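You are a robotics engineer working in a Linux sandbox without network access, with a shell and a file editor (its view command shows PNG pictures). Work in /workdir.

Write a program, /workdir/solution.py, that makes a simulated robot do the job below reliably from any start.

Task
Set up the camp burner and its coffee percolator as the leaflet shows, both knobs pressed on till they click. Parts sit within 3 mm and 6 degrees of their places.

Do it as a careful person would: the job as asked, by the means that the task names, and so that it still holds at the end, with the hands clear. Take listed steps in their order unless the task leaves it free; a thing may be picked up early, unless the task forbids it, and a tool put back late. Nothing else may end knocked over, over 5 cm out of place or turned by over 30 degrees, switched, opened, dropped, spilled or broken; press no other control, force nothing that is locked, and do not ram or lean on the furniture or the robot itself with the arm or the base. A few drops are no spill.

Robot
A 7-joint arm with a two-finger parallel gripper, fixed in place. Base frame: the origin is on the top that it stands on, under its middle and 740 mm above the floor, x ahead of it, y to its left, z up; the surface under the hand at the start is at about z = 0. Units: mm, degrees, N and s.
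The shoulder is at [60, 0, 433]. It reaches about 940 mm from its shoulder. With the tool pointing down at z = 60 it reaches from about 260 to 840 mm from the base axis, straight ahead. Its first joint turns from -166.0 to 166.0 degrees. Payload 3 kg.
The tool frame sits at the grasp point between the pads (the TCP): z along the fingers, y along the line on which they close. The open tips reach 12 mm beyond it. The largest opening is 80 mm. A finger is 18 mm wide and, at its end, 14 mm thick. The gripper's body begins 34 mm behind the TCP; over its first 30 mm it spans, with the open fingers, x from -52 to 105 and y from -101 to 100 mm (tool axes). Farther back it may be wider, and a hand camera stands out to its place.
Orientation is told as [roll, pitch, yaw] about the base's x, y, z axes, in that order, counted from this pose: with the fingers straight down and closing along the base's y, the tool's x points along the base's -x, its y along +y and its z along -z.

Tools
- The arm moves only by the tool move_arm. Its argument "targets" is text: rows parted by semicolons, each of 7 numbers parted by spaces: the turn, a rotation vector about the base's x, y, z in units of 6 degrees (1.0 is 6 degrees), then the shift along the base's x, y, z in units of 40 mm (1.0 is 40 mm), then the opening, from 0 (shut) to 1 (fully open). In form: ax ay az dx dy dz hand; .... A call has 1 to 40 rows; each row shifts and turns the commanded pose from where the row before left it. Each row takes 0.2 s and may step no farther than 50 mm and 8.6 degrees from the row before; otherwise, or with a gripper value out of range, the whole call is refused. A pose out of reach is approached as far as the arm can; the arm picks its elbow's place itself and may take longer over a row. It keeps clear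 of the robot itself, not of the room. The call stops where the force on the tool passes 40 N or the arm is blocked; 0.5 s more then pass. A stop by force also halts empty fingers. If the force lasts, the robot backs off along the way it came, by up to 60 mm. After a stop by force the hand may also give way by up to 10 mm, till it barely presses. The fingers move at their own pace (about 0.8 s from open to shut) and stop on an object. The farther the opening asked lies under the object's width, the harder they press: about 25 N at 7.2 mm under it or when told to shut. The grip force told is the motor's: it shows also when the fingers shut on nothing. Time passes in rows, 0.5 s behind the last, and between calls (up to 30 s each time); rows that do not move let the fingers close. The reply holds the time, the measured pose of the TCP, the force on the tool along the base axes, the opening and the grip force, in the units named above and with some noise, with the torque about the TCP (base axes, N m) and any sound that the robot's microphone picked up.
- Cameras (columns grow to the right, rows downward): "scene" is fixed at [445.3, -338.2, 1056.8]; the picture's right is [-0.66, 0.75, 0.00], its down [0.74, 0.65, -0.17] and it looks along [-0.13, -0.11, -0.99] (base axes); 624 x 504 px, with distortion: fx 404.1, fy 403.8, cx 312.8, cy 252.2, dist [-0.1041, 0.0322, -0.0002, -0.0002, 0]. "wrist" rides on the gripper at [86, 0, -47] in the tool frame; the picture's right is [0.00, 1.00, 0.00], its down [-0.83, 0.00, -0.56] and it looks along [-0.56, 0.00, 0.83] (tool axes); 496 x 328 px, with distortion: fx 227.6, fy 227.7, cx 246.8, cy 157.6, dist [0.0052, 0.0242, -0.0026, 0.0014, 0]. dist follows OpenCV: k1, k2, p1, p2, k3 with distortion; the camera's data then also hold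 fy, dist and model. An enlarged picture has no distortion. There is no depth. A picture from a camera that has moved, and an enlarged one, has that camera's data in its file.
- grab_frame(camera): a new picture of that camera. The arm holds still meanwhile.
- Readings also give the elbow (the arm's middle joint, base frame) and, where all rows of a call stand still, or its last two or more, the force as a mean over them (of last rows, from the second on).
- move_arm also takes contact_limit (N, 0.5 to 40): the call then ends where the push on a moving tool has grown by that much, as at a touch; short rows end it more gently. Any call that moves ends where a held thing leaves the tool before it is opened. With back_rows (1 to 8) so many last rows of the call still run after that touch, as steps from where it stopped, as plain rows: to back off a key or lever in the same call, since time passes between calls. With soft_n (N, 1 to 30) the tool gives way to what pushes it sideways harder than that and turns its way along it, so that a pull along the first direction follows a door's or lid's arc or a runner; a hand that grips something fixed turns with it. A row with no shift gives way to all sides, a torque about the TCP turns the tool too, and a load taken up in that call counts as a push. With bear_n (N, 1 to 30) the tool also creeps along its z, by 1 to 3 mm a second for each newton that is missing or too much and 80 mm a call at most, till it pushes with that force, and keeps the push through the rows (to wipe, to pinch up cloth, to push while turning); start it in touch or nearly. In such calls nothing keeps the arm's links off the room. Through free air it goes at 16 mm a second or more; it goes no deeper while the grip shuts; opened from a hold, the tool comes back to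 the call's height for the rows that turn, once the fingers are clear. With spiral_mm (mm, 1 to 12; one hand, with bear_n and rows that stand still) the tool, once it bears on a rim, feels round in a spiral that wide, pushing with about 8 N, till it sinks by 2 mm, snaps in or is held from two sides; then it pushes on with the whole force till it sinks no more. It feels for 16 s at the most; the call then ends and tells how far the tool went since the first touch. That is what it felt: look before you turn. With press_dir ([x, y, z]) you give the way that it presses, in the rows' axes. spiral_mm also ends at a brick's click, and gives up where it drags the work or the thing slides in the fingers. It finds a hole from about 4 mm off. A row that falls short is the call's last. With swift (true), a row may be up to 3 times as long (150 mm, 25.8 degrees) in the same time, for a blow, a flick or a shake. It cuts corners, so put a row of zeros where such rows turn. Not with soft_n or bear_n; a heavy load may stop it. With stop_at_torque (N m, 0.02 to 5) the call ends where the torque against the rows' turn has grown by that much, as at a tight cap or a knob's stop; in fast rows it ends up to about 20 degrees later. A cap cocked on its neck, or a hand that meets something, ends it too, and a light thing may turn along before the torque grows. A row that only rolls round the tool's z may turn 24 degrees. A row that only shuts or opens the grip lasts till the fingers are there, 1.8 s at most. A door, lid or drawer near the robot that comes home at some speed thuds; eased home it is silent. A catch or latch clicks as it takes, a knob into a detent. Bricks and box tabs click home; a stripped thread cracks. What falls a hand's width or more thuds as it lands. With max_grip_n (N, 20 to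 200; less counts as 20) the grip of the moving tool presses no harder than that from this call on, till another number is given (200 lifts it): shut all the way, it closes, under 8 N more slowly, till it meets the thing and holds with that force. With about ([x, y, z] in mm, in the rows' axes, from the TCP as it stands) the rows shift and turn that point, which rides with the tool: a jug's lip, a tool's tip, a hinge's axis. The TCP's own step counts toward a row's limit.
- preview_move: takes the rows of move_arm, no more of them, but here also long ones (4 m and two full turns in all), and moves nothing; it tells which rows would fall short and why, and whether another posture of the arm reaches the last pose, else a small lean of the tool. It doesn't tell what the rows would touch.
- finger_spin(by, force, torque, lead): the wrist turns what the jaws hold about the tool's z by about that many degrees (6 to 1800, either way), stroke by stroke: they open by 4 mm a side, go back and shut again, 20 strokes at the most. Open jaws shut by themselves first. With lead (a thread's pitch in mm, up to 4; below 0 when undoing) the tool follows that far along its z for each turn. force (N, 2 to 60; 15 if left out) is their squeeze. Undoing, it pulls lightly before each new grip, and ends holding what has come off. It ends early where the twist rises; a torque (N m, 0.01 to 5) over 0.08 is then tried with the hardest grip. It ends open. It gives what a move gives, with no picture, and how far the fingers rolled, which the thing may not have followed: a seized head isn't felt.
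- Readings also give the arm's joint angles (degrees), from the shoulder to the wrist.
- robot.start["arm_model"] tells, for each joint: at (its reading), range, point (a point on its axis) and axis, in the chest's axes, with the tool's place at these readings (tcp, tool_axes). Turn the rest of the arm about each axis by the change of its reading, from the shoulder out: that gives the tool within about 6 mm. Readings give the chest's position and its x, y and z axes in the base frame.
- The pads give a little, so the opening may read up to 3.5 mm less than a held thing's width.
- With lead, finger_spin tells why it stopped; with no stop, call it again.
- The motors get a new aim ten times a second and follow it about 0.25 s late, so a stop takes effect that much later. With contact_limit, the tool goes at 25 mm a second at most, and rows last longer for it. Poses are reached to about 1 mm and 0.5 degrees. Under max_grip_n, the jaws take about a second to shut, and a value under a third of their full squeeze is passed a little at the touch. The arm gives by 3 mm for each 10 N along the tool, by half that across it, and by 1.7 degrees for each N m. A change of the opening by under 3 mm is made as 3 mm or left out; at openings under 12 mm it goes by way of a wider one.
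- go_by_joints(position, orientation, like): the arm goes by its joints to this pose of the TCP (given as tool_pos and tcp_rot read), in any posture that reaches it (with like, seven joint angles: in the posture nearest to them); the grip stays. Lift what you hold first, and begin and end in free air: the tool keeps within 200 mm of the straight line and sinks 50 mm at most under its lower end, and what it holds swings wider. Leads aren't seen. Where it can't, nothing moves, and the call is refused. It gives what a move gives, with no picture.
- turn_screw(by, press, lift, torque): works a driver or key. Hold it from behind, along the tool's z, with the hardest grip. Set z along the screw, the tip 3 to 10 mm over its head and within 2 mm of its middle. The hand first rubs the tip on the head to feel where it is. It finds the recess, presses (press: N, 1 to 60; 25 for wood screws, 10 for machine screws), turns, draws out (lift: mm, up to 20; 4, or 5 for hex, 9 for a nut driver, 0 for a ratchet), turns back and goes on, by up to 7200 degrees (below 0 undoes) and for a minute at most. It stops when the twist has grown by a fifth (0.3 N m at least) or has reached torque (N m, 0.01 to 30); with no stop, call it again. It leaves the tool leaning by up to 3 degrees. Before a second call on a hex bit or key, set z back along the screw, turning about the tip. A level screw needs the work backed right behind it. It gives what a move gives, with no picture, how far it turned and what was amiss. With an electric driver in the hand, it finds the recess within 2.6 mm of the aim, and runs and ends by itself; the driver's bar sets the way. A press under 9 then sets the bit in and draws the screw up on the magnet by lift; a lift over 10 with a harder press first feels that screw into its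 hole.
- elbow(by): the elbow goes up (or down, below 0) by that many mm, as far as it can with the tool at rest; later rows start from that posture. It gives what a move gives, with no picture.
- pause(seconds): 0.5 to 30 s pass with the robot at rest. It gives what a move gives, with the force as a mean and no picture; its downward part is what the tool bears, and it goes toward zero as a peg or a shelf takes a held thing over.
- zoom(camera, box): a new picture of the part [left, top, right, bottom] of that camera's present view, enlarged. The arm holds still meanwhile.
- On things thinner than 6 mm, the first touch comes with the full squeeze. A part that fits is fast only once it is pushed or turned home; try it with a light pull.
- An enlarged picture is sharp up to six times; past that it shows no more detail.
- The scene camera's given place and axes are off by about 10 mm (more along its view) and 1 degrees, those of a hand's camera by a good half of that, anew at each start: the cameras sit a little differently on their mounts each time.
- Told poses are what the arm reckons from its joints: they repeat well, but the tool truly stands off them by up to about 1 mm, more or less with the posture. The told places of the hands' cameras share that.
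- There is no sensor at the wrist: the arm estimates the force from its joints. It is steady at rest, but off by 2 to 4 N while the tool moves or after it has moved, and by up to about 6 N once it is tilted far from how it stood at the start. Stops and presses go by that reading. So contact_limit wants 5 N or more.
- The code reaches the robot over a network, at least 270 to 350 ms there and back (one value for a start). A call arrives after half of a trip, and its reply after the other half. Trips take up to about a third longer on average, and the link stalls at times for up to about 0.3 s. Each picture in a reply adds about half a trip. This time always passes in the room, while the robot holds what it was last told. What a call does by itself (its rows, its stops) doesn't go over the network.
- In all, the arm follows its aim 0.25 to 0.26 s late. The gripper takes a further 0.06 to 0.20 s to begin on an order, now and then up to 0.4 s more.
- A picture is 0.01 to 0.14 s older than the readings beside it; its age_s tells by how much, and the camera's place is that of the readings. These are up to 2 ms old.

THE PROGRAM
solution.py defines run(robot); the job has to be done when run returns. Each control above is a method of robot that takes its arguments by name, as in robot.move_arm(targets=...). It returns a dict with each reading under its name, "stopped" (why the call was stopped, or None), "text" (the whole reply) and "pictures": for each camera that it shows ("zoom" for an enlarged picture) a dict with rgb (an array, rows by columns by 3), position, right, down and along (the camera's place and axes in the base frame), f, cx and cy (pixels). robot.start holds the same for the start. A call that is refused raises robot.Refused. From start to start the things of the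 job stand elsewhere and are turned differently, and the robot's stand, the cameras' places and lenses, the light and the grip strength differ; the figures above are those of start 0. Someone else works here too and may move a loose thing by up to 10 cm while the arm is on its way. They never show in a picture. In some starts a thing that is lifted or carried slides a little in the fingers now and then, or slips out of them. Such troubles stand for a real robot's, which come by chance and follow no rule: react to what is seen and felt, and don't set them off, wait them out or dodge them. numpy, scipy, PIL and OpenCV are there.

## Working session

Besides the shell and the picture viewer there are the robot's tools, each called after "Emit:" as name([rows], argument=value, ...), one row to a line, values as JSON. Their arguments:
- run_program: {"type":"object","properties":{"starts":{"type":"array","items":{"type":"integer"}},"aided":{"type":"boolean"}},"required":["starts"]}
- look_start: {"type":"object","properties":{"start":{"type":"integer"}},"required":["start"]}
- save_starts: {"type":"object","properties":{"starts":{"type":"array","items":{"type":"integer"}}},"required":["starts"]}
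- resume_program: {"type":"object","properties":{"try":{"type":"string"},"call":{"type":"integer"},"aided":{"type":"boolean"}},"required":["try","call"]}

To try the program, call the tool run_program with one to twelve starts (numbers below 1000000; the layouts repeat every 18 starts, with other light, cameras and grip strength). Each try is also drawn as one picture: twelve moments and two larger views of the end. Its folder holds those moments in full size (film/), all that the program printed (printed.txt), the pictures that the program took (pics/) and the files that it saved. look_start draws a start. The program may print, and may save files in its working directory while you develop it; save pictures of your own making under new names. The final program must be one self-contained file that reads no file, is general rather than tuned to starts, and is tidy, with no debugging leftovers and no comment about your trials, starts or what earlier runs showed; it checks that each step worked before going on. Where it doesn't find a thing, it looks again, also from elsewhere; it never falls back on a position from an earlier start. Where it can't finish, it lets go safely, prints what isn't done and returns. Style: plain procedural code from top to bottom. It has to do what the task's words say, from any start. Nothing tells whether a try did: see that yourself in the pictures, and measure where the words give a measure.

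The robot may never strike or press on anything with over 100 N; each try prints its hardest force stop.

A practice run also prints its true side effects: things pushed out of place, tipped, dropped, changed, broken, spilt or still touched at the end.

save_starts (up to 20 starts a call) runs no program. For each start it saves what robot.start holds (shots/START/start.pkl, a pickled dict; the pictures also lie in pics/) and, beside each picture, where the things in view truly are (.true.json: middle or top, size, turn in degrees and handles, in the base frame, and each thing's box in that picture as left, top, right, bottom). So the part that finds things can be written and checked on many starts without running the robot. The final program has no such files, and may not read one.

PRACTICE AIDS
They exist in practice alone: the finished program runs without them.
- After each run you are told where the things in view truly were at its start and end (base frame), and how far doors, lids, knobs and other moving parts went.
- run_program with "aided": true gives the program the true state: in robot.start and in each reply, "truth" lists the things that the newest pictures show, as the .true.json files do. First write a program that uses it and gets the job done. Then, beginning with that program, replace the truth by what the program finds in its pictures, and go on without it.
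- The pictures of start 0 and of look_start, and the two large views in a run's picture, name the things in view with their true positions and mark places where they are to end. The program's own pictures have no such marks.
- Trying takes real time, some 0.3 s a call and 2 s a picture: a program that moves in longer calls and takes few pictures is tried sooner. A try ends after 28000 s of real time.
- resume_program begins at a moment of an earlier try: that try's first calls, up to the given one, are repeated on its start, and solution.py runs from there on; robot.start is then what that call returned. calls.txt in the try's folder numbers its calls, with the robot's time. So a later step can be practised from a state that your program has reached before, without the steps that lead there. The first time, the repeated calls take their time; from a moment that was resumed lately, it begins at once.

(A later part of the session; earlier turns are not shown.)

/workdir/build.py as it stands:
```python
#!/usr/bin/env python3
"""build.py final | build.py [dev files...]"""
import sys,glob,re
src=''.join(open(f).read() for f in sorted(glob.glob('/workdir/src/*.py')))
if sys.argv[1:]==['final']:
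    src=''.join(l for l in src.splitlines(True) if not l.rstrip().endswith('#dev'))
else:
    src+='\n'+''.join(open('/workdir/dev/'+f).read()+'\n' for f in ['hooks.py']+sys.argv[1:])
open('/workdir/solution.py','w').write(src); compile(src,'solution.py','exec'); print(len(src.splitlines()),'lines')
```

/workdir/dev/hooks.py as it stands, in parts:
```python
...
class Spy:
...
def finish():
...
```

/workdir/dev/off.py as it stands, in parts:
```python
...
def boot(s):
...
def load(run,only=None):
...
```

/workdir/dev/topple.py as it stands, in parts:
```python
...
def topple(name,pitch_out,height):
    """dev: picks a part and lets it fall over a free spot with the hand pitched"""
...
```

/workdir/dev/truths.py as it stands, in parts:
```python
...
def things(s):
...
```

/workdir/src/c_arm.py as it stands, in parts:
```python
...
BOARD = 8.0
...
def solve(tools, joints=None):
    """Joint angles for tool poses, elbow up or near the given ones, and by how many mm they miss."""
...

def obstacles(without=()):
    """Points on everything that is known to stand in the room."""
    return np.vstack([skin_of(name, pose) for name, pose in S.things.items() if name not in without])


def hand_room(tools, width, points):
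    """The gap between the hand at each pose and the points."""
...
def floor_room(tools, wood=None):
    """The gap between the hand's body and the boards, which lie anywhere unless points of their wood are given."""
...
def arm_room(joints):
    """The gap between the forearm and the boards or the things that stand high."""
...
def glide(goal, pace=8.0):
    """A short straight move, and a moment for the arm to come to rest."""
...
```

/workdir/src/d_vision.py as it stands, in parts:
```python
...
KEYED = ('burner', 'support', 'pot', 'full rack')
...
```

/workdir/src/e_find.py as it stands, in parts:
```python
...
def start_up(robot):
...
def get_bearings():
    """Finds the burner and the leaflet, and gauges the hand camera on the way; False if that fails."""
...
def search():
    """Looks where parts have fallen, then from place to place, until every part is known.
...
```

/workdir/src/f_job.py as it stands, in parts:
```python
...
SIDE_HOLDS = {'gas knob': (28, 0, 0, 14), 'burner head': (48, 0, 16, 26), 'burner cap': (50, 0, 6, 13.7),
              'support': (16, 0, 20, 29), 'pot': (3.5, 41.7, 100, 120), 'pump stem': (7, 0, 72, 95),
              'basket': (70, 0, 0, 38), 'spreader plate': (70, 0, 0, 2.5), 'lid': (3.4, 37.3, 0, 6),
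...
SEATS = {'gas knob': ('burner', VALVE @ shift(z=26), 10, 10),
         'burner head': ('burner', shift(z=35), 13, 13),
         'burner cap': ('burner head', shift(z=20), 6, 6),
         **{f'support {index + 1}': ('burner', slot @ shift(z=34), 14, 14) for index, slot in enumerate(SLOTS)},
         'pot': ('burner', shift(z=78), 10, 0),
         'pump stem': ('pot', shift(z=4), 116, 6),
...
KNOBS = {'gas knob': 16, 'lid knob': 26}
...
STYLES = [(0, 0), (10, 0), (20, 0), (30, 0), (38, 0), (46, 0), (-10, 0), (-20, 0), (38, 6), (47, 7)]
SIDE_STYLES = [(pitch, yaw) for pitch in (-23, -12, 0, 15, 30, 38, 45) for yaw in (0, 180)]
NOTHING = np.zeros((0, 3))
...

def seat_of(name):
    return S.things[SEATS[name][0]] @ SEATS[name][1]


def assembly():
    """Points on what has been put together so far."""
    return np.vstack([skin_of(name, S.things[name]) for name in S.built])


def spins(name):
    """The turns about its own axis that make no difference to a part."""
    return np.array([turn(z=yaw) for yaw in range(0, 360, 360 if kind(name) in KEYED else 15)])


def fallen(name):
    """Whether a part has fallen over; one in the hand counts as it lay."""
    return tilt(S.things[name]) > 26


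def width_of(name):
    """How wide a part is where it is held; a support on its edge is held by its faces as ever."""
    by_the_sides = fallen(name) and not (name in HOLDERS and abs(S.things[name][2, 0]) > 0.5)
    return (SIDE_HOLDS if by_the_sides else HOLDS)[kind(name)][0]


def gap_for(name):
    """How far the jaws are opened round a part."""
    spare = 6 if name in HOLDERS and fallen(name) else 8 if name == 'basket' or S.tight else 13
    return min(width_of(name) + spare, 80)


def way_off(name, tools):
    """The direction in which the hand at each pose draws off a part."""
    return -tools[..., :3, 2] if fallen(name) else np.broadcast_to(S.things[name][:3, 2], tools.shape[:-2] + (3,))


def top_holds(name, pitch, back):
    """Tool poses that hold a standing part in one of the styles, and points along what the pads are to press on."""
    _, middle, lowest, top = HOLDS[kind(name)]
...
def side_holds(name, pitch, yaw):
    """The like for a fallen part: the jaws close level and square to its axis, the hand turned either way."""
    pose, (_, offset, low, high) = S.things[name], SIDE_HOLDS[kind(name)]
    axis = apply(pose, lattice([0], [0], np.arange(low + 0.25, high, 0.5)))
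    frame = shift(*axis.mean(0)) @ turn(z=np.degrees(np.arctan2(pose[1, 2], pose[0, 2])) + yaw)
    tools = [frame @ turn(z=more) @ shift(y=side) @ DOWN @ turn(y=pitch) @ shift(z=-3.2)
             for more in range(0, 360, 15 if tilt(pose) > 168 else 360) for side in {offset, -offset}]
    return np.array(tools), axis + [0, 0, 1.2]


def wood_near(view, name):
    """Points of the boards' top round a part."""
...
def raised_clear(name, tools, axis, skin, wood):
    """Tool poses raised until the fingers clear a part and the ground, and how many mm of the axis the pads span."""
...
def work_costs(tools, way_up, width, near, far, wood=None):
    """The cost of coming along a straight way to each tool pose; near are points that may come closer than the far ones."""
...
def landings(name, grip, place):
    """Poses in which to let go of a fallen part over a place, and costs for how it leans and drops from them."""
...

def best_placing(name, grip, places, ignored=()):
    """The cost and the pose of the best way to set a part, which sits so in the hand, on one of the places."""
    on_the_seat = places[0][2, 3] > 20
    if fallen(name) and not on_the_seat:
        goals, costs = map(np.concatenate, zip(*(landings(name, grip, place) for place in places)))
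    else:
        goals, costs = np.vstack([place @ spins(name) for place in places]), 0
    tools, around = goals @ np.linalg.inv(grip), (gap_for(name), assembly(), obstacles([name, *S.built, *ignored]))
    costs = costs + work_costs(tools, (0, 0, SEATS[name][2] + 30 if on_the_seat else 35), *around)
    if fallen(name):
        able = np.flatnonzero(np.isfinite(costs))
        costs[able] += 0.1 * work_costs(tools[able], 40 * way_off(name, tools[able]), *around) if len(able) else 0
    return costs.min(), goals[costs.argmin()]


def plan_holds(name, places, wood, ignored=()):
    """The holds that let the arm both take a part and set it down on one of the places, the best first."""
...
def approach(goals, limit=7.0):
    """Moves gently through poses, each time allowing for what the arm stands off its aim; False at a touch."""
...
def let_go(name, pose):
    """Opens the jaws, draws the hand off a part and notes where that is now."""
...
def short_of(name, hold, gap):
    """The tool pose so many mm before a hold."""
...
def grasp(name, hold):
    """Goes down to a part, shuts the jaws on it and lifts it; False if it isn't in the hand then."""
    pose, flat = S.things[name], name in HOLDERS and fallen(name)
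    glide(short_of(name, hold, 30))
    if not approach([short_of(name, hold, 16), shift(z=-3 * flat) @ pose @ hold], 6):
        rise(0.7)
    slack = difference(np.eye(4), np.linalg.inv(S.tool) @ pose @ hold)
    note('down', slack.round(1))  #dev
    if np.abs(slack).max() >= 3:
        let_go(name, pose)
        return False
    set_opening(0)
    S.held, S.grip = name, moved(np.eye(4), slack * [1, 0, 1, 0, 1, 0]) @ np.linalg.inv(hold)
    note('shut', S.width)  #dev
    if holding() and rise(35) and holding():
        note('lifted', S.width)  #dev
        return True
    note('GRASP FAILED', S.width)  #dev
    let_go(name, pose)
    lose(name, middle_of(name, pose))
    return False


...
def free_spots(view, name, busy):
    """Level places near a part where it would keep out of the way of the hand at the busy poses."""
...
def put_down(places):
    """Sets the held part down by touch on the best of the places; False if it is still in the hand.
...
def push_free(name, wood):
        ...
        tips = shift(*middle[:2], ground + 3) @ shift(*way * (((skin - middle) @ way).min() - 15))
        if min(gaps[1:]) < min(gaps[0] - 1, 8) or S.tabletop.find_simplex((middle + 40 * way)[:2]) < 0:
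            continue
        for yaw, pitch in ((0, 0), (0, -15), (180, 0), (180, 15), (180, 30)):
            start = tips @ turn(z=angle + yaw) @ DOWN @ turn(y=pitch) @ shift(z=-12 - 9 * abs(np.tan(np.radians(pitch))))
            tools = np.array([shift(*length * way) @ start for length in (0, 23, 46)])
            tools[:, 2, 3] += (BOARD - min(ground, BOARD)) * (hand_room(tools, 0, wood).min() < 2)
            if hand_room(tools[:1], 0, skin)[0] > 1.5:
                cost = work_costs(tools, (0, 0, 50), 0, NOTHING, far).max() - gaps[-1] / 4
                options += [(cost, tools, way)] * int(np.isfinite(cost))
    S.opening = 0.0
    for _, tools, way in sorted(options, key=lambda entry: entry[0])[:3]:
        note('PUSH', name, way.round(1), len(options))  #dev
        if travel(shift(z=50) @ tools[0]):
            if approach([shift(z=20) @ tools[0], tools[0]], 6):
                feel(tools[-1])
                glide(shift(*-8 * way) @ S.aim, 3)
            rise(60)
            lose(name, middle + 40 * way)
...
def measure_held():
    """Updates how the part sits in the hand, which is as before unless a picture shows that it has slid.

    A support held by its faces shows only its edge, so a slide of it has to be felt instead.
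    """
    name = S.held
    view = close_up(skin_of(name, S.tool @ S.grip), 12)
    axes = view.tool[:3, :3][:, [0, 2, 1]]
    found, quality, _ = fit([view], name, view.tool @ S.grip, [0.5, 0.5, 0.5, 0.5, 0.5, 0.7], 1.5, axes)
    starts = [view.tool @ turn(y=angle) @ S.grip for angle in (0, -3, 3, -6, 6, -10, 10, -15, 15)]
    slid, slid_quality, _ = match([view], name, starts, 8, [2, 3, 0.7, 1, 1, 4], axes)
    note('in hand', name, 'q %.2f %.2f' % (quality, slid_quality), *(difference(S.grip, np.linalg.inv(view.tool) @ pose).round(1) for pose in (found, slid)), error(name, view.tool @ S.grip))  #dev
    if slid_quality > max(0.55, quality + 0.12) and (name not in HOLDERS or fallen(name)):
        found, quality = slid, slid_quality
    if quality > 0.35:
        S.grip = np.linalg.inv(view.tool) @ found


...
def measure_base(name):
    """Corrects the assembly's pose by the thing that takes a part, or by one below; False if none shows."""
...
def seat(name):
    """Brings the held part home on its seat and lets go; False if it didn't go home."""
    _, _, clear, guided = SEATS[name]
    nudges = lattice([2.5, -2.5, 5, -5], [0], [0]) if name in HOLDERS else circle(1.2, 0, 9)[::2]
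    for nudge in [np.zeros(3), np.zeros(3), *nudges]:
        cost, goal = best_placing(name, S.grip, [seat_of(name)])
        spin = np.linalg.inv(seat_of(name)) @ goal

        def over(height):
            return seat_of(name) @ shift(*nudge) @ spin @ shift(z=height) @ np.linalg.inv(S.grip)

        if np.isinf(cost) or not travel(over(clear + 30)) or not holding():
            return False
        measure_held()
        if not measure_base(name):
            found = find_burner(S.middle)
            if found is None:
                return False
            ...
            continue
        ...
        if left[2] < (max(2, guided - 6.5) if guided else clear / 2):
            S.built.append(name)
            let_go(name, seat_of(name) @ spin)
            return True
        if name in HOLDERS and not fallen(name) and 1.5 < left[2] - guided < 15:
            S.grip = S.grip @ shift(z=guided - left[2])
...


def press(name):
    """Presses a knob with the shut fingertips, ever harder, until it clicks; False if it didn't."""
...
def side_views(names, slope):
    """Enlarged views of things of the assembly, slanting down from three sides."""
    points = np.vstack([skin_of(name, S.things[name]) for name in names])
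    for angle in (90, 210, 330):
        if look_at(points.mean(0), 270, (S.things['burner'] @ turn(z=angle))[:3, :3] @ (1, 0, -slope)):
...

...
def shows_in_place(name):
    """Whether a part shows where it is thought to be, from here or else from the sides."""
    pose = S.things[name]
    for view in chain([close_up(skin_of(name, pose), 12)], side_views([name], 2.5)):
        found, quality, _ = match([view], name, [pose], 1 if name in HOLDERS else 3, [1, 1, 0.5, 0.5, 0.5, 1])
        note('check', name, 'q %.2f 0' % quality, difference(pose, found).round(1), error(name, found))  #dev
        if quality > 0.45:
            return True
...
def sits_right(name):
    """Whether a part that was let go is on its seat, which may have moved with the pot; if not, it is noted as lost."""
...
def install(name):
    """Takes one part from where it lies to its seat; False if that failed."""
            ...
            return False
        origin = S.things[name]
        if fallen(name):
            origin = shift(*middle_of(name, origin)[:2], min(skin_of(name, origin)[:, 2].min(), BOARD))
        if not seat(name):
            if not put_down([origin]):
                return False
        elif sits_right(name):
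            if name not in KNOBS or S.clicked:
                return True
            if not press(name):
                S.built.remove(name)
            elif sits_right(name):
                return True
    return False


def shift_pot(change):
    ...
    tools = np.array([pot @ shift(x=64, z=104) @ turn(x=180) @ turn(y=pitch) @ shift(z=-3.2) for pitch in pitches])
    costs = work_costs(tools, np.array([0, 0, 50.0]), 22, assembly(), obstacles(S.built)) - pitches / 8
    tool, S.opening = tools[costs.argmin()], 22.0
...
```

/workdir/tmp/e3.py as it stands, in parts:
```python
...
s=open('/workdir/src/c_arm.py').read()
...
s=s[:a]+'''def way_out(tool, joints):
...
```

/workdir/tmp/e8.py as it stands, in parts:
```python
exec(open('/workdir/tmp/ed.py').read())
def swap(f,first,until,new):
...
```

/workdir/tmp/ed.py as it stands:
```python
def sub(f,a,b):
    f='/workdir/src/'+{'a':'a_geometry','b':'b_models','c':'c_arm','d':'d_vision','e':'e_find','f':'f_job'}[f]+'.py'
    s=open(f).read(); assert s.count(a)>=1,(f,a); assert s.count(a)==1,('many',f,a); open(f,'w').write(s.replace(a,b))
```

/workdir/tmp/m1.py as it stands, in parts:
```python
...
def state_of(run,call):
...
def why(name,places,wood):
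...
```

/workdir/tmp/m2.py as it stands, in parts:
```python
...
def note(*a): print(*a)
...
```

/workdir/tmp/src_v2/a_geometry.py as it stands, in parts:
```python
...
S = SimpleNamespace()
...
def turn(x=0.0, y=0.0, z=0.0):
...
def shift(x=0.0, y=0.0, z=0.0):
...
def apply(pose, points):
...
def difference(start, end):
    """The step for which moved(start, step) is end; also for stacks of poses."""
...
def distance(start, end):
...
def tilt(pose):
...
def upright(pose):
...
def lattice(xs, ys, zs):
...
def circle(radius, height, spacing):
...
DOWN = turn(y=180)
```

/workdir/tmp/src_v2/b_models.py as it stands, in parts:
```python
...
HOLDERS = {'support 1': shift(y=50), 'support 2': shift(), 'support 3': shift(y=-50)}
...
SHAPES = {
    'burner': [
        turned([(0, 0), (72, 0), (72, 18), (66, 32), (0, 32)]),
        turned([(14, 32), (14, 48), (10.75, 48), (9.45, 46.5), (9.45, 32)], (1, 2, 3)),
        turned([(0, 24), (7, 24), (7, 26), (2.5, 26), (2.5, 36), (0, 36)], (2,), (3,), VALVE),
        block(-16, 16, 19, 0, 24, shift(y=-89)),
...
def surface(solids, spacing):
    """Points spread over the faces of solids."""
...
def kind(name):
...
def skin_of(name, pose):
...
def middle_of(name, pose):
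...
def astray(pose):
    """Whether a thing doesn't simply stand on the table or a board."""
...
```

```bash
cd /workdir && rm -rf tmp/src_v3 && cp -r src tmp/src_v3 && cat > tmp/e9.py <<'EOF'
exec(open('/workdir/tmp/ed.py').read())
sub('f', "for pitch in (-23, -12, 0, 15, 30, 38, 45)", "for pitch in (-23, -12, 0, 15, 30, 40, 48)")
sub('f', "'support': (16, 0, 20, 29)", "'support': (16, 0, 21, 30)")
sub('f', '''def seat_of(name):
    return S.things[SEATS[name][0]] @ SEATS[name][1]


def assembly():
    """Points on what has been put together so far."""
    return np.vstack([skin_of(name, S.things[name]) for name in S.built])


def spins(name):
    """The turns about its own axis that make no difference to a part."""
    return np.array([turn(z=yaw) for yaw in range(0, 360, 360 if kind(name) in KEYED else 15)])


def fallen(name):
    """Whether a part has fallen over; one in the hand counts as it lay."""
    return tilt(S.things[name]) > 26
''','''def fallen(name):
    """Whether a part has fallen over; one in the hand counts as it lay."""
    return tilt(S.things[name]) > 26


def for_the_rack(name):
    """Whether a part is a fallen support, which is dropped into its holder first, to be taken from above again."""
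    return name in HOLDERS and fallen(name)


def seating(name):
    return ('rack', HOLDERS[name] @ shift(z=4), 11, 11) if for_the_rack(name) else SEATS[name]


def seat_of(name):
    base, pose, _, _ = seating(name)
    return S.things[base] @ pose


def spins(name):
    """The turns about its own axis that make no difference to where a part goes."""
    step = 180 if for_the_rack(name) else 360 if kind(name) in KEYED else 15
    return np.array([turn(z=yaw) for yaw in range(0, 360, step)])
''')
sub('c', '''def obstacles(without=()):
    """Points on everything that is known to stand in the room."""
    return np.vstack([skin_of(name, pose) for name, pose in S.things.items() if name not in without])
''','''def points_on(names):
    return np.vstack([skin_of(name, S.things[name]) for name in names])


def obstacles(without=()):
    """Points on everything that is known to stand in the room."""
    return points_on(name for name in S.things if name not in without)
''')
sub('f', "spare = 6 if name in HOLDERS and fallen(name) else", "spare = 6 if for_the_rack(name) else")
sub('f', '''def best_placing(name, grip, places, ignored=()):
    """The cost and the pose of the best way to set a part, which sits so in the hand, on one of the places."""
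    on_the_seat = places[0][2, 3] > 20
    if fallen(name) and not on_the_seat:
        goals, costs = map(np.concatenate, zip(*(landings(name, grip, place) for place in places)))
    else:
        goals, costs = np.vstack([place @ spins(name) for place in places]), 0
    tools, around = goals @ np.linalg.inv(grip), (gap_for(name), assembly(), obstacles([name, *S.built, *ignored]))
    costs = costs + work_costs(tools, (0, 0, SEATS[name][2] + 30 if on_the_seat else 35), *around)
''','''def relayings(name, places):
    """Poses in which a fallen part could lie at the places as it does now, and costs for taking it with a leaning hand then."""
    pose = S.things[name]
    away = shift(*-middle_of(name, pose)[:2], -skin_of(name, pose)[:, 2].min())
    changes = np.array([place @ turn(z=yaw) @ away for place in places for yaw in range(0, 360, 30)])
    tools = changes @ side_holds(name, 48, 0)[0][0]
    tools[:, 2, 3] = np.maximum(tools[:, 2, 3], BOARD + 17)
    return changes @ pose, 15 + work_costs(tools, 35 * way_off(name, tools), gap_for(name), NOTHING, obstacles([name]))


def best_placing(name, grip, places, ignored=()):
    """The cost and the pose of the best way to set a part, which sits so in the hand, on one of the places."""
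    base, _, clear, _ = seating(name)
    on_the_seat = places[0][2, 3] > BOARD + 3 and base in ('rack', *S.built)
    if fallen(name) and not on_the_seat:
        ways = [relayings(name, places)] + [landings(name, grip, place) for place in places if name not in HOLDERS]
        goals, costs = map(np.concatenate, zip(*ways))
    else:
        goals, costs = np.vstack([place @ spins(name) for place in places]), 0
    near = {*S.built, base} if on_the_seat else S.built
    tools, around = goals @ np.linalg.inv(grip), (gap_for(name), points_on(near), obstacles([name, *near, *ignored]))
    costs = costs + work_costs(tools, (0, 0, clear + 30 if on_the_seat else 35), *around)
''')
sub('f', '''    pose, flat = S.things[name], name in HOLDERS and fallen(name)
    glide(short_of(name, hold, 30))
    if not approach([short_of(name, hold, 16), shift(z=-3 * flat) @ pose @ hold], 6):''',
'''    pose = S.things[name]
    if name in HOLDERS and not astray(pose):
        S.things['rack'] = shift(*difference(S.things['rack'] @ HOLDERS[name], pose)[:2]) @ S.things['rack']
    glide(short_of(name, hold, 30))
    if not approach([short_of(name, hold, 16), shift(z=-3 if for_the_rack(name) else 0) @ pose @ hold], 6):''')
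sub('f', "(name not in HOLDERS or fallen(name)):\n        found", "(name not in HOLDERS or fallen(name)):\n        found")
sub('f', '''    _, _, clear, guided = SEATS[name]
    nudges = lattice([2.5, -2.5, 5, -5], [0], [0]) if name in HOLDERS else circle(1.2, 0, 9)[::2]
''','''    base, _, clear, guided = seating(name)
    in_a_slot = name in HOLDERS and base == 'burner'
    nudges = circle(1.2, 0, 9)[::2]
    if name in HOLDERS:
        nudges = lattice([2.5, -2.5, 5, -5], [0], [0]) if in_a_slot else lattice([0], [1.5, -1.5, 3, -3], [0])
''')
sub('f', "        if not measure_base(name):\n            found", "        if base != 'rack' and not measure_base(name):\n            found")
sub('f', '''            S.built.append(name)
            let_go(name, seat_of(name) @ spin)
            return True
        if name in HOLDERS and not fallen(name) and 1.5''','''            let_go(name, seat_of(name) @ spin)
            return True
        if in_a_slot and 1.5''')
sub('f', '''    points = np.vstack([skin_of(name, S.things[name]) for name in names])
    for angle in (90''','''    points = points_on(names)
    for angle in (90''')
sub('f', '''        origin = S.things[name]
        if fallen(name):
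            origin = shift(*middle_of(name, origin)[:2], min(skin_of(name, origin)[:, 2].min(), BOARD))
        if not seat(name):
            if not put_down([origin]):
                return False
        elif sits_right(name):
            if name not in KNOBS or S.clicked:
                return True
            if not press(name):
                S.built.remove(name)
            elif sits_right(name):
                return True
    return False
''','''        origin, racked = S.things[name], for_the_rack(name)
        if fallen(name):
            origin = shift(*middle_of(name, origin)[:2], min(skin_of(name, origin)[:, 2].min(), BOARD))
        if not seat(name):
            if not put_down([origin]):
                return False
        elif racked:
            S.things[name][2, 3] = BOARD
        else:
            S.built.append(name)
            if sits_right(name) and (name not in KNOBS or S.clicked or press(name) and sits_right(name)):
                return True
            S.built = [other for other in S.built if other != name]
    return False
''')
sub('f', "22, assembly(), obstacles(S.built))", "22, points_on(S.built), obstacles(S.built))")
sub('f', "NOTHING, far).max() - gaps[-1] / 4\n", "NOTHING, far).max() - gaps[-1] / 4\n                cost += abs(np.linalg.norm(middle + 40 * way - S.base) - 500) / 15\n")
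EOF
python3 tmp/e9.py; grep -n "assembly()" src/*.py; grep -n "RESULT\|TOPPLE" runs/035_*/log.txt | cut -c1-110
```

```text
runs/035_start10/log.txt:48: 109.5  158 c44 p26 TOPPLE gas knob 70 [  58. -597.  150.]
runs/035_start10/log.txt:105: 313.8  466 c120 p50 RESULT gas knob True
runs/035_start10/log.txt:118: 347.3  500 c135 p54 TOPPLE burner head -55 [  56. -572.  130.]
runs/035_start10/log.txt:234: 696.1  968 c275 p103 RESULT burner head True
runs/035_start10/log.txt:244: 727.0 1009 c287 p106 TOPPLE burner cap 70 [ 330. -448.   90.]
runs/035_start10/log.txt:274: 814.9 1110 c322 p119 RESULT burner cap True
runs/035_start10/log.txt:284: 839.5 1152 c334 p122 TOPPLE support 1 55 [ 189. -724.   98.]
runs/035_start10/log.txt:482:2007.5 2994 c580 p221 RESULT support 1 False
runs/035_start3/log.txt:50: 109.4  144 c45 p27 TOPPLE gas knob 70 [   4. -686.  150.]
runs/035_start3/log.txt:83: 199.3  274 c86 p39 RESULT gas knob True
runs/035_start3/log.txt:93: 228.4  312 c98 p42 TOPPLE burner head 55 [  -1. -752.  100.]
runs/035_start3/log.txt:208: 671.9  902 c239 p97 RESULT burner head True
runs/035_start3/log.txt:218: 707.2  940 c252 p100 TOPPLE burner cap -55 [ -11. -689.  130.]
runs/035_start3/log.txt:253: 835.5 1077 c294 p116 RESULT burner cap True
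runs/035_start3/log.txt:264: 872.5 1134 c308 p119 TOPPLE support 1 -55 [ 134. -757.  108.]
runs/035_start3/log.txt:403:1740.9 2697 c472 p188 RESULT support 1 True
runs/035_start3/log.txt:419:1787.5 2760 c494 p194 RESULT support 2 True
runs/035_start3/log.txt:435:1825.9 2813 c515 p200 RESULT support 3 True
runs/035_start3/log.txt:450:1871.1 2870 c536 p206 RESULT pot True
runs/035_start3/log.txt:460:1900.8 2902 c548 p209 TOPPLE pump stem 70 [  94. -788.  158.]
runs/035_start3/log.txt:504:2089.6 3120 c596 p235 RESULT pump stem False
```

```bash
cd /workdir && cat > tmp/e9.py <<'EOF'
exec(open('/workdir/tmp/ed.py').read())
sub('f', " > BOARD + 3 and base in ('rack', *S.built)", " > BOARD + 3")
sub('f', '''        origin, racked = S.things[name], for_the_rack(name)
''','''        origin = S.things[name]
''')
sub('f', '''        elif racked:
            S.things[name][2, 3] = BOARD
        else:
            S.built.append(name)
            if sits_right(name) and (name not in KNOBS or S.clicked or press(name) and sits_right(name)):
                return True
            S.built = [other for other in S.built if other != name]
''','''        elif name in S.built and sits_right(name):
            if name not in KNOBS or S.clicked:
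                return True
            if not press(name):
                S.built.remove(name)
            elif sits_right(name):
                return True
''')
sub('f', '''            let_go(name, seat_of(name) @ spin)
            return True
''','''            let_go(name, seat_of(name) @ spin)
            if base == 'rack':
                S.things[name][2, 3] = BOARD
            else:
                S.built.append(name)
            return True
''')
EOF
python3 tmp/e9.py; cat > dev/job7.py <<'EOF'
@guarded
def run(robot):
    start_up(Spy(robot)); random.seed(int(robot.start['tool_pos'][0]*10))
    get_bearings(); search()
    S.tabletop = Delaunay([pose[:2, 3] for name, pose in S.things.items() if name not in ('stand', 'robot')] + list(apply(S.things['leaflet'], [(-200, 0, 0), (200, 0, 0)])[:, :2]))
    for name in HOLDERS:
        if not topple(name,random.choice([30,10,-15]),random.choice([80,90])): note('NOT TOPPLED',name)
        ok=install(name); note('RESULT',name,ok)
        if not ok: break
    finish()
EOF
./build.py topple.py job7.py
cat > tmp/n4.py <<'EOF'
exec(open('/workdir/tmp/m1.py').read())
import time
run='035_start10'
log=open('/workdir/runs/'+run+'/log.txt').read().splitlines()
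import re
L=[l for l in log if ' hold support 1' in l][1:4]
for l in L:
    call,last=map(int,re.search(r'c(\d+) p(\d+)',l).groups()); name='support 1'
    V=load(run,range(last-3,last+1)); state_of(run,call); S.tight=False
    v=[v for v in V if v.wide and v.on_hand][-1]; wood=wood_near(v,name); print(S.things[name][:3].round(2).tolist())
    t=time.time(); o=plan_holds(name,[seat_of(name)],wood); print('seat',[(round(x.cost,1),x.key) for x in o[:3]],time.time()-t)
    places=free_spots(v,name,np.zeros((0,4,4))); t=time.time(); o=plan_holds(name,places,wood); print('spots',[(round(x.cost,1),x.key,x.goal[:3,2:].round(1).T.tolist()) for x in o[:3]],time.time()-t)
    if o:
        S.things[name]=o[0].goal; why(name,[seat_of(name)],wood[:1])
        break
EOF
python3 tmp/n4.py
```

```text
1980 lines
[[0.6, -0.0, -0.8, 163.61], [0.8, -0.0, 0.6, -720.23], [-0.0, -1.0, 0.0, 9.72]]
seat [] 0.43325114250183105
spots [(np.float64(25.0), (15, 180, 0), [[0.7, 0.7, 0.0], [315.2, -579.9, 2.0]])] 0.6051230430603027
(-23, 0) raise 11.0 span 4.0 cost inf miss 0 floor 19 arm 84 {'burner': 7.9, 'support 2': 0.0, 'rack': 0.0, 'gas knob': 5.1, 'support 1': 1.9} place inf lean 0 low 12
(-23, 180) raise 12.5 span 0.5 cost 4.2 miss 0 floor 21 arm 119 {'support 1': 0.8} place inf lean 0 low 12
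(-12, 0) raise 11.0 span 0.5 cost inf miss 0 floor 41 arm 107 {'support 2': 0.0, 'gas knob': 6.1, 'support 1': 1.3} place inf lean 0 low 12
(-12, 180) raise 13.5 span 0.0 cost 2.8 miss 0 floor 44 arm 137 {'support 1': 1.3} place inf lean 0 low 12
(0, 0) raise 12.0 span 0.0 cost inf miss 0 floor 51 arm 126 {'support 2': 3.3, 'support 1': 1.2} place inf lean 0 low 12
(0, 180) raise 12.0 span 0.0 cost 2.9 miss 0 floor 51 arm 126 {'support 1': 1.2} place inf lean 0 low 12
(15, 0) raise 99.0 span 0.0 cost 0.9 miss 0 floor 132 arm 196 {} place inf lean 0 low 12
(15, 180) raise 10.5 span 4.0 cost inf miss 0 floor 43 arm 101 {'gas knob': 5.2, 'support 1': 1.1} place inf lean 0 low 12
(30, 0) raise 11.5 span 4.5 cost 3.5 miss 0 floor 29 arm 109 {'support 1': 1.1} place inf lean 0 low 12
(30, 180) raise 11.5 span 4.5 cost inf miss 0 floor 29 arm 66 {'burner': 3.6, 'gas knob': 5.6, 'support 1': 2.5} place inf lean 0 low 12
(40, 0) raise 11.5 span 4.5 cost 3.2 miss 0 floor 17 arm 96 {'support 1': 1.8} place inf lean 0 low 12
(40, 180) raise 11.5 span 4.5 cost inf miss 0 floor 17 arm 37 {'burner': 0.1, 'support 2': 6.3, 'support 3': 1.1, 'gas knob': 6.3, 'support 1': 2.4} place inf lean 0 low 12
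(48, 0) raise 12.0 span 3.5 cost 4.1 miss 0 floor 8 arm 86 {'support 1': 2.5} place inf lean 0 low 12
(48, 180) raise 12.0 span 3.5 cost inf miss 0 floor 8 arm 12 {'burner': 0.0, 'support 2': 0.4, 'support 3': 0.0, 'rack': 4.9, 'gas knob': 7.6, 'support 1': 2.4} place inf lean 0 low 12
```

```bash
cd /workdir && cat > tmp/e9.py <<'EOF'
exec(open('/workdir/tmp/ed.py').read())
sub('f', "'support': (16, 0, 21, 30)", "'support': (16, 0, 11, 30)")
sub('f', '''    frame = shift(*axis.mean(0)) @ turn(z=np.degrees(np.arctan2(pose[1, 2], pose[0, 2])) + yaw)
    tools = [frame @ turn(z=more) @ shift(y=side) @ DOWN @ turn(y=pitch) @ shift(z=-3.2)
             for more in range(0, 360, 15 if tilt(pose) > 168 else 360) for side in {offset, -offset}]
''','''    frame = shift(*axis.mean(0)) @ turn(z=np.degrees(np.arctan2(pose[1, 2], pose[0, 2])))
    spots = [(0, 0), (5, 0)] if name in HOLDERS else [(0, side) for side in {offset, -offset}]
    tools = [frame @ shift(x=ahead) @ turn(z=yaw + more) @ shift(y=side) @ DOWN @ turn(y=pitch) @ shift(z=-3.2)
             for more in range(0, 360, 15 if tilt(pose) > 168 else 360) for ahead, side in spots]
''')
EOF
python3 tmp/e9.py; cat > tmp/n5.py <<'EOF'
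exec(open('/workdir/tmp/m1.py').read())
for run in sorted(glob.glob('/workdir/runs/03[67]_start*')):
    boot(int(run.split('start')[-1])); L=pickle.load(open(run+'/log.pkl','rb'))['states']; out=[]
    for k,name in enumerate(HOLDERS):
        st=next(s for s in map(pickle.loads,L.values()) if s.get('held')==name); vars(S).update(st); S.held=None
        S.things[name]=shift(400,400,10)@turn(x=90); pose=S.things[name]
        tools,axis=side_holds(name,48,0); tools,_=raised_clear(name,shift(z=0)@tools,axis,apply(pose,surface(SHAPES['support'],2.5)),lattice(range(300,500,2),range(300,500,2),[8]))
        grip=np.linalg.inv(tools[1])@pose; c=best_placing(name,grip,[seat_of(name)])[0]
        out.append('%.1f'%c)
        if np.isinf(c):
            for g in seat_of(name)@spins(name):
                t=(g@np.linalg.inv(grip))[None]; j,m=solve(t)
                out.append('(miss %.0f fl %.0f arm %.0f %s)'%(m[0],floor_room(t)[0],arm_room(j)[0],' '.join('%s %.0f'%(n,hand_room(t,22,skin_of(n,S.things[n]))[0]) for n in S.things if n!=name and hand_room(t,22,skin_of(n,S.things[n]))[0]<6)))
    print(run[-2:],*out)
EOF
python3 tmp/n5.py | cut -c1-330
```

```text
62 inf (miss 0 fl -2 arm 97 rack 5) (miss 28 fl -3 arm 115 support 2 0 support 3 0 rack 0) inf (miss 0 fl -3 arm 101 rack 5 pump stem 0) (miss 37 fl -3 arm 117 support 3 0 rack 5) inf (miss 0 fl -3 arm 99 rack 0 pump stem 0) (miss 50 fl -3 arm 120 rack 5)
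63 inf (miss 0 fl -3 arm 53 rack 5 pump stem 0) (miss 31 fl -3 arm 116 support 2 0 support 3 0 rack 0) inf (miss 0 fl -3 arm 53 rack 5 pump stem 2) (miss 41 fl -3 arm 118 support 3 0 rack 5) inf (miss 0 fl -3 arm 62 rack 0) (miss 56 fl -3 arm 122 rack 5)
64 inf (miss 0 fl -3 arm 65 rack 5 pump stem 0) (miss 36 fl -3 arm 117 support 2 0 support 3 0 rack 0) inf (miss 0 fl -3 arm 57 rack 5 pump stem 0) (miss 49 fl -3 arm 120 support 3 0 rack 5) inf (miss 0 fl -3 arm 56 rack 0) (miss 84 fl -3 arm 52 rack 5)
65 inf (miss 0 fl -3 arm 62 rack 5) (miss 15 fl -3 arm 112 support 2 0 support 3 0 rack 0) inf (miss 0 fl -3 arm 102 rack 5) (miss 20 fl -3 arm 113 support 3 0 rack 5) inf (miss 0 fl -3 arm 119 rack 0) (miss 25 fl -3 arm 114 rack 5)
66 inf (miss 0 fl -3 arm -6 rack 5 pump stem 0) (miss 0 fl -3 arm 156 support 2 0 support 3 0 rack 0) inf (miss 0 fl -3 arm 1 rack 5) (miss 0 fl -3 arm 168 support 3 0 rack 5) inf (miss 13 fl -3 arm -31 support 2 1 rack 0) (miss 0 fl -3 arm 167 rack 5)
67 inf (miss 0 fl -2 arm 13 rack 5) (miss 0 fl -3 arm 170 support 2 0 support 3 0 rack 0) inf (miss 0 fl -3 arm 34 rack 5) (miss 0 fl -3 arm 169 support 3 0 rack 5) inf (miss 5 fl -3 arm 27 rack 0) (miss 0 fl -3 arm 168 rack 5)
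68 inf (miss 0 fl -3 arm 28 rack 5) (miss 0 fl -3 arm 172 support 2 0 support 3 0 rack 0) inf (miss 8 fl -3 arm 22 rack 5) (miss 0 fl -3 arm 171 support 3 0 rack 5) inf (miss 33 fl -3 arm 16 rack 0) (miss 0 fl -3 arm 170 rack 5)
69 inf (miss 0 fl -3 arm 115 burner 6 rack 5 lid knob 0) (miss 43 fl -3 arm 119 support 2 0 support 3 0 rack 0) inf (miss 0 fl -3 arm 110 rack 5) (miss 58 fl -3 arm 123 support 3 0 rack 5) inf (miss 0 fl -3 arm 104 rack 0) (miss 99 fl -3 arm 101 rack 5)
70 inf (miss 0 fl -3 arm 104 rack 5) (miss 28 fl -3 arm 115 support 2 0 support 3 0 rack 0) inf (miss 0 fl -3 arm 100 rack 5 lid knob 1) (miss 37 fl -3 arm 117 support 3 0 rack 5) inf (miss 0 fl -3 arm 39 rack 0) (miss 49 fl -3 arm 120 rack 5)
71 inf (miss 0 fl -3 arm 19 rack 5 pump stem 0) (miss 0 fl -3 arm 141 support 2 0 support 3 0 rack 0) inf (miss 14 fl -3 arm 29 rack 5 pump stem 0) (miss 0 fl -3 arm 169 support 3 0 rack 5) inf (miss 25 fl -3 arm 46 support 2 3 rack 0 pump stem 4) (miss 0 fl -3 arm 168 rack 5)
72 inf (miss 0 fl -3 arm 74 rack 5 pump stem 0) (miss 24 fl -3 arm 114 support 2 0 support 3 0 rack 0) inf (miss 0 fl -3 arm 86 rack 5) (miss 31 fl -3 arm 116 support 3 0 rack 5) inf (miss 0 fl -3 arm 99 support 2 4 rack 0) (miss 41 fl -3 arm 118 rack 5)
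73 inf (miss 1 fl -3 arm 20 rack 5) (miss 0 fl -3 arm 170 burner 3 support 2 0 support 3 0 rack 0) inf (miss 0 fl -3 arm 36 rack 5) (miss 0 fl -3 arm 169 support 3 0 rack 5) inf (miss 0 fl -3 arm 52 burner 3 support 2 0 rack 0) (miss 0 fl -3 arm 168 rack 5)
74 inf (miss 10 fl -3 arm 14 lid knob 0 rack 5) (miss 0 fl -3 arm 110 support 2 0 support 3 0 rack 0) inf (miss 43 fl -3 arm 10 rack 5) (miss 0 fl -3 arm 104 support 3 0 rack 5) inf (miss 64 fl -3 arm 7 rack 0) (miss 0 fl -3 arm 112 rack 5)
75 inf (miss 0 fl -3 arm 65 rack 5 pump stem 0) (miss 25 fl -3 arm 114 support 2 0 support 3 0 rack 0) inf (miss 0 fl -3 arm 59 rack 5 pump stem 0) (miss 32 fl -3 arm 116 support 3 0 rack 5) inf (miss 0 fl -3 arm 62 rack 0) (miss 42 fl -3 arm 119 rack 5)
76 inf (miss 0 fl -3 arm 61 pump stem 0 rack 5) (miss 31 fl -3 arm 116 support 2 0 support 3 0 rack 0) inf (miss 0 fl -3 arm 70 rack 5) (miss 42 fl -3 arm 119 support 3 0 rack 5) inf (miss 0 fl -3 arm 92 rack 0) (miss 57 fl -3 arm 122 rack 5)
77 inf (miss 0 fl -3 arm 91 rack 5 pump stem 0) (miss 32 fl -3 arm 116 support 2 0 support 3 0 rack 0) inf (miss 0 fl -3 arm 112 burner 3 rack 5 lid knob 0 pump stem 0) (miss 42 fl -3 arm 119 support 3 0 rack 5) inf (miss 0 fl -3 arm 108 rack 0 lid knob 0 pump stem 3) (miss 57 fl -3 arm 122 rack 5)
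78 inf (miss 0 fl -3 arm -2 rack 5) (miss 0 fl -3 arm 171 support 2 0 support 3 0 rack 0) inf (miss 16 fl -3 arm -4 burner 3 lid knob 2 rack 5) (miss 0 fl -3 arm 171 support 3 0 rack 5) inf (miss 37 fl -3 arm 13 lid knob 0 rack 0) (miss 0 fl -3 arm 170 rack 5)
79 inf (miss 0 fl -3 arm 63 rack 5 pump stem 0) (miss 30 fl -3 arm 115 support 2 0 support 3 0 rack 0) inf (miss 0 fl -3 arm 42 rack 5 pump stem 0) (miss 39 fl -3 arm 118 support 3 0 rack 5) inf (miss 0 fl -3 arm 29 rack 0 pump stem 0) (miss 54 fl -3 arm 122 rack 5)
```

```bash
cd /workdir && cat > tmp/e9.py <<'EOF'
exec(open('/workdir/tmp/ed.py').read())
sub('f', '''which is dropped into its holder first,''','''which is dropped into the rack first,''')
sub('f', "return ('rack', HOLDERS[name] @ shift(z=4), 11, 11) if", "return ('rack', HOLDERS['support 1'] @ shift(z=7), 8, 8) if")
sub('f', '''    """The turns about its own axis that make no difference to where a part goes."""
    step = 180 if for_the_rack(name) else 360 if kind(name) in KEYED else 15
    return np.array([turn(z=yaw) for yaw in range(0, 360, step)])
''','''    """The turns of a part that make no difference to where it goes."""
    if for_the_rack(name):
        return np.array([turn(z=yaw) @ turn(x=lean) for yaw in (0, 180) for lean in (-4.5, 4.5)])
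    return np.array([turn(z=yaw) for yaw in range(0, 360, 360 if kind(name) in KEYED else 15)])
''')
sub('f', '''    if name in HOLDERS and not astray(pose):
        S.things['rack'] = shift(*difference(S.things['rack'] @ HOLDERS[name], pose)[:2]) @ S.things['rack']
''','''    if name == 'support 1' and distance(S.things['rack'] @ HOLDERS[name], pose) < 5:
        S.things['rack'] = shift(*difference(S.things['rack'] @ HOLDERS[name], pose)[:2]) @ S.things['rack']
''')
sub('f', "S.things[name][2, 3] = BOARD\n", "S.things[name] = shift(z=-7) @ upright(S.things[name])\n")
EOF
python3 tmp/e9.py; sed -i "s/for g in seat_of(name)@spins(name):/for g in sorted(seat_of(name)@spins(name),key=lambda g:-floor_room((g@np.linalg.inv(grip))[None])[0])[:1]+sorted(seat_of(name)@spins(name),key=lambda g:-floor_room((g@np.linalg.inv(grip))[None])[0])[1:2]:/; s/for k,name in enumerate(HOLDERS):/for name in ['support 1']:/" tmp/n5.py; python3 tmp/n5.py | cut -c1-200
```

```text
62 inf (miss 0 fl 10 arm 109 pump stem 3) (miss 23 fl 10 arm 129 support 2 0 support 3 0)
63 inf (miss 0 fl 10 arm 60 pump stem 0) (miss 25 fl 10 arm 130 support 2 0 support 3 0)
64 inf (miss 0 fl 10 arm 71 pump stem 0) (miss 30 fl 10 arm 131 support 2 0 support 3 0)
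65 3.0
66 inf (miss 0 fl 10 arm 147 support 2 0 support 3 0) (miss 0 fl 10 arm 15 pump stem 0)
67 8.8
68 11.0
69 inf (miss 0 fl 10 arm 125 lid knob 0) (miss 35 fl 10 arm 132 support 2 0 support 3 0)
70 3.1
71 inf (miss 3 fl 10 arm 29 pump stem 0) (miss 0 fl 10 arm 132 support 2 0 support 3 0)
72 inf (miss 0 fl 10 arm 87 pump stem 0) (miss 19 fl 10 arm 128 support 2 0 support 3 0)
73 8.4
74 inf (miss 30 fl 10 arm 29 lid knob 0) (miss 0 fl 10 arm 124 support 2 0 support 3 0)
75 inf (miss 0 fl 10 arm 71 pump stem 0) (miss 20 fl 10 arm 129 support 2 0 support 3 0)
76 inf (miss 0 fl 10 arm 67 pump stem 0) (miss 26 fl 10 arm 130 support 2 0 support 3 0)
77 inf (miss 0 fl 10 arm 103 pump stem 0) (miss 26 fl 10 arm 130 support 2 0 support 3 0)
78 inf (miss 3 fl 10 arm 7 ) (miss 0 fl 10 arm 178 support 2 0 support 3 0)
79 inf (miss 24 fl 10 arm 115 support 2 0 support 3 0) (miss 0 fl 10 arm 65 pump stem 0)
```

```bash
cd /workdir && ./build.py topple.py job7.py
```

```text
1982 lines
```

Emit:
run_program(starts=[11,13,9,16], aided=true)

```text
start 11: the program ran to its end; ended at 914 s after 210 calls; force stops 0; side effects: none; picture: runs/039_start11/film.png
truly, at the start (base frame, mm): camp burner middle [150.0, -481.0, 24.0], turned 93.0 degrees; burner head middle [74.0, -640.0, 21.0], turned 128.0 degrees; burner cap middle [46.0, -743.0, 16.0], turned 61.0 degrees; pot support middle [255.0, -640.0, 35.0], turned 98.0 degrees; pot support middle [205.0, -646.0, 35.0], turned 98.0 degrees; pot support middle [155.0, -653.0, 35.0], turned 98.0 degrees; coffee pot middle [100.0, -293.0, 68.0], turned 120.0 degrees; pump stem middle [158.0, -777.0, 68.0], turned 98.0 degrees; coffee basket middle [165.0, -156.0, 27.0], turned 90.0 degrees; spreader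 plate middle [272.0, -120.0, 14.0], turned 101.0 degrees; pot lid middle [245.0, -308.0, 19.0], turned 90.0 degrees; gas knob middle [288.0, -652.0, 16.0], turned -89.0 degrees; lid knob middle [223.0, -781.0, 21.0], turned 88.0 degrees; percolator leaflet middle [-139.0, -364.0, 133.0], turned 90.0 degrees
truly, at the end (base frame, mm): camp burner middle [150.0, -481.0, 24.0], turned 93.0 degrees; burner head middle [74.0, -640.0, 21.0], turned 128.0 degrees; burner cap middle [46.0, -743.0, 16.0], turned 61.0 degrees; pot support middle [255.0, -640.0, 35.0], turned 98.0 degrees; pot support middle [205.0, -646.0, 35.0], turned 98.0 degrees; pot support middle [-10.0, -555.0, 2.0], turned -21.0 degrees; coffee pot middle [100.0, -293.0, 68.0], turned 120.0 degrees; pump stem middle [158.0, -777.0, 68.0], turned 98.0 degrees; coffee basket middle [165.0, -156.0, 27.0], turned 90.0 degrees; spreader plate middle [272.0, -120.0, 14.0], turned 101.0 degrees; pot lid middle [245.0, -308.0, 19.0], turned 90.0 degrees; gas knob middle [288.0, -652.0, 16.0], turned -89.0 degrees; lid knob middle [223.0, -781.0, 21.0], turned 88.0 degrees; percolator leaflet middle [-139.0, -364.0, 133.0], turned 90.0 degrees; burner board middle [163.0, -710.0, 12.0], turned 98.0 degrees; coffee pot board middle [170.0, -248.0, 4.0], turned 90.0 degrees

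start 13: the program ran to its end; ended at 2232 s after 602 calls; force stops 0; side effects: none; picture: runs/039_start13/film.png
truly, at the start (base frame, mm): camp burner middle [479.0, -178.0, 24.0], turned -179.0 degrees; burner head middle [175.0, -314.0, 22.0], turned -123.0 degrees; burner cap middle [164.0, -224.0, 16.0], turned -76.0 degrees; pot support middle [280.0, -337.0, 35.0], turned -8.0 degrees; pot support middle [287.0, -288.0, 35.0], turned -8.0 degrees; pot support middle [294.0, -238.0, 35.0], turned -8.0 degrees; coffee pot middle [656.0, -150.0, 68.0], turned 30.0 degrees; pump stem middle [324.0, -116.0, 68.0], turned -134.0 degrees; coffee basket middle [794.0, -215.0, 27.0], turned 0.0 degrees; spreader plate middle [803.0, -345.0, 14.0], turned -163.0 degrees; pot lid middle [642.0, -295.0, 19.0], turned 0.0 degrees; gas knob middle [174.0, -89.0, 16.0], turned -45.0 degrees; lid knob middle [247.0, -152.0, 21.0], turned -76.0 degrees; percolator leaflet middle [508.0, 75.0, 133.0], turned 3.0 degrees
truly, at the end (base frame, mm): camp burner middle [479.0, -178.0, 24.0], turned -179.0 degrees; burner head middle [175.0, -314.0, 22.0], turned -123.0 degrees; burner cap middle [164.0, -224.0, 16.0], turned -76.0 degrees; pot support middle [281.0, -337.0, 35.0], turned -8.0 degrees; pot support middle [415.0, -329.0, 16.0], turned 120.0 degrees; pot support middle [480.0, -240.0, 61.0], turned -89.0 degrees; coffee pot middle [656.0, -150.0, 68.0], turned 30.0 degrees; pump stem middle [324.0, -116.0, 68.0], turned -134.0 degrees; coffee basket middle [794.0, -215.0, 27.0], turned 0.0 degrees; spreader plate middle [803.0, -345.0, 14.0], turned -163.0 degrees; pot lid middle [642.0, -295.0, 19.0], turned 0.0 degrees; lid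 knob middle [247.0, -152.0, 21.0], turned -76.0 degrees; burner board middle [237.0, -230.0, 12.0], turned -8.0 degrees; coffee pot board middle [702.0, -220.0, 4.0], turned 0.0 degrees

start 9: the program ran to its end; ended at 4614 s after 979 calls; force stops 0; side effects: pc support1 is still touched; picture: runs/039_start9/film.png
truly, at the start (base frame, mm): camp burner middle [199.0, -480.0, 24.0], turned 88.0 degrees; burner head middle [123.0, -719.0, 21.0], turned 3.0 degrees; burner cap middle [75.0, -800.0, 13.0], turned -27.0 degrees; pot support middle [320.0, -650.0, 35.0], turned 90.0 degrees; pot support middle [270.0, -650.0, 35.0], turned 90.0 degrees; pot support middle [220.0, -650.0, 35.0], turned 90.0 degrees; coffee pot middle [150.0, -293.0, 68.0], turned 120.0 degrees; pump stem middle [94.0, -633.0, 68.0], turned -150.0 degrees; coffee basket middle [215.0, -156.0, 27.0], turned 90.0 degrees; spreader plate middle [311.0, -143.0, 14.0], turned -101.0 degrees; pot lid middle [341.0, -315.0, 19.0], turned 141.0 degrees; gas knob middle [266.0, -799.0, 16.0], turned 69.0 degrees; lid knob middle [221.0, -595.0, 21.0], turned -24.0 degrees; coffee pot board middle [220.0, -248.0, 4.0], turned 90.0 degrees; burner board middle [220.0, -707.0, 12.0], turned 90.0 degrees; percolator leaflet middle [-119.0, -488.0, 133.0], turned 87.0 degrees
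truly, at the end (base frame, mm): camp burner middle [199.0, -480.0, 24.0], turned 88.0 degrees; burner head middle [124.0, -720.0, 21.0], turned 3.0 degrees; burner cap middle [75.0, -800.0, 12.0], turned -26.0 degrees; pot support middle [186.0, -784.0, 18.0], turned -82.0 degrees; coffee pot middle [150.0, -293.0, 68.0], turned 120.0 degrees; pump stem middle [51.0, -663.0, 60.0], turned -164.0 degrees; coffee basket middle [215.0, -156.0, 27.0], turned 90.0 degrees; spreader plate middle [311.0, -143.0, 14.0], turned -101.0 degrees; pot lid middle [341.0, -315.0, 19.0], turned 141.0 degrees; gas knob middle [267.0, -800.0, 16.0], turned 69.0 degrees; lid knob middle [222.0, -596.0, 21.0], turned -24.0 degrees; burner board middle [221.0, -708.0, 12.0], turned 90.0 degrees; yellow cloth middle [274.0, -937.0, 19.0], its own corners [[279.0, -946.0, 1.0], [268.0, -851.0, 6.0], [253.0, -856.0, 23.0], [348.0, -1011.0, 1.0]], 29% lying open; percolator leaflet middle [-120.0, -487.0, 133.0], turned 87.0 degrees

start 16: the program ran to its end; ended at 2091 s after 598 calls; force stops 23, the hardest at 63 N; side effects: none; picture: runs/039_start16/film.png
truly, at the start (base frame, mm): camp burner middle [145.0, -485.0, 24.0], turned 90.0 degrees; burner head middle [118.0, -641.0, 21.0], turned 50.0 degrees; burner cap middle [159.0, -788.0, 16.0], turned -109.0 degrees; pot support middle [283.0, -659.0, 35.0], turned 89.0 degrees; pot support middle [233.0, -658.0, 35.0], turned 89.0 degrees; pot support middle [183.0, -657.0, 35.0], turned 89.0 degrees; coffee pot middle [42.0, -337.0, 68.0], turned 175.0 degrees; pump stem middle [23.0, -808.0, 64.0], turned 157.0 degrees; coffee basket middle [165.0, -156.0, 27.0], turned 90.0 degrees; spreader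 plate middle [295.0, -162.0, 14.0], turned 148.0 degrees; pot lid middle [249.0, -335.0, 19.0], turned 143.0 degrees; gas knob middle [314.0, -690.0, 16.0], turned 4.0 degrees; lid knob middle [218.0, -608.0, 21.0], turned 100.0 degrees; coffee pot board middle [170.0, -248.0, 4.0], turned 90.0 degrees
truly, at the end (base frame, mm): camp burner middle [145.0, -485.0, 24.0], turned 90.0 degrees; burner head middle [118.0, -641.0, 21.0], turned 50.0 degrees; burner cap middle [159.0, -788.0, 16.0], turned -109.0 degrees; pot support middle [283.0, -659.0, 35.0], turned 89.0 degrees; pot support middle [233.0, -658.0, 35.0], turned 89.0 degrees; pot support middle [183.0, -657.0, 35.0], turned 89.0 degrees; coffee pot middle [42.0, -337.0, 68.0], turned 175.0 degrees; pump stem middle [23.0, -808.0, 64.0], turned 157.0 degrees; coffee basket middle [165.0, -156.0, 27.0], turned 90.0 degrees; spreader plate middle [295.0, -162.0, 14.0], turned 148.0 degrees; pot lid middle [249.0, -335.0, 19.0], turned 143.0 degrees; gas knob middle [314.0, -690.0, 16.0], turned 4.0 degrees; lid knob middle [218.0, -608.0, 21.0], turned 100.0 degrees; burner board middle [182.0, -714.0, 12.0], turned 89.0 degrees
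```

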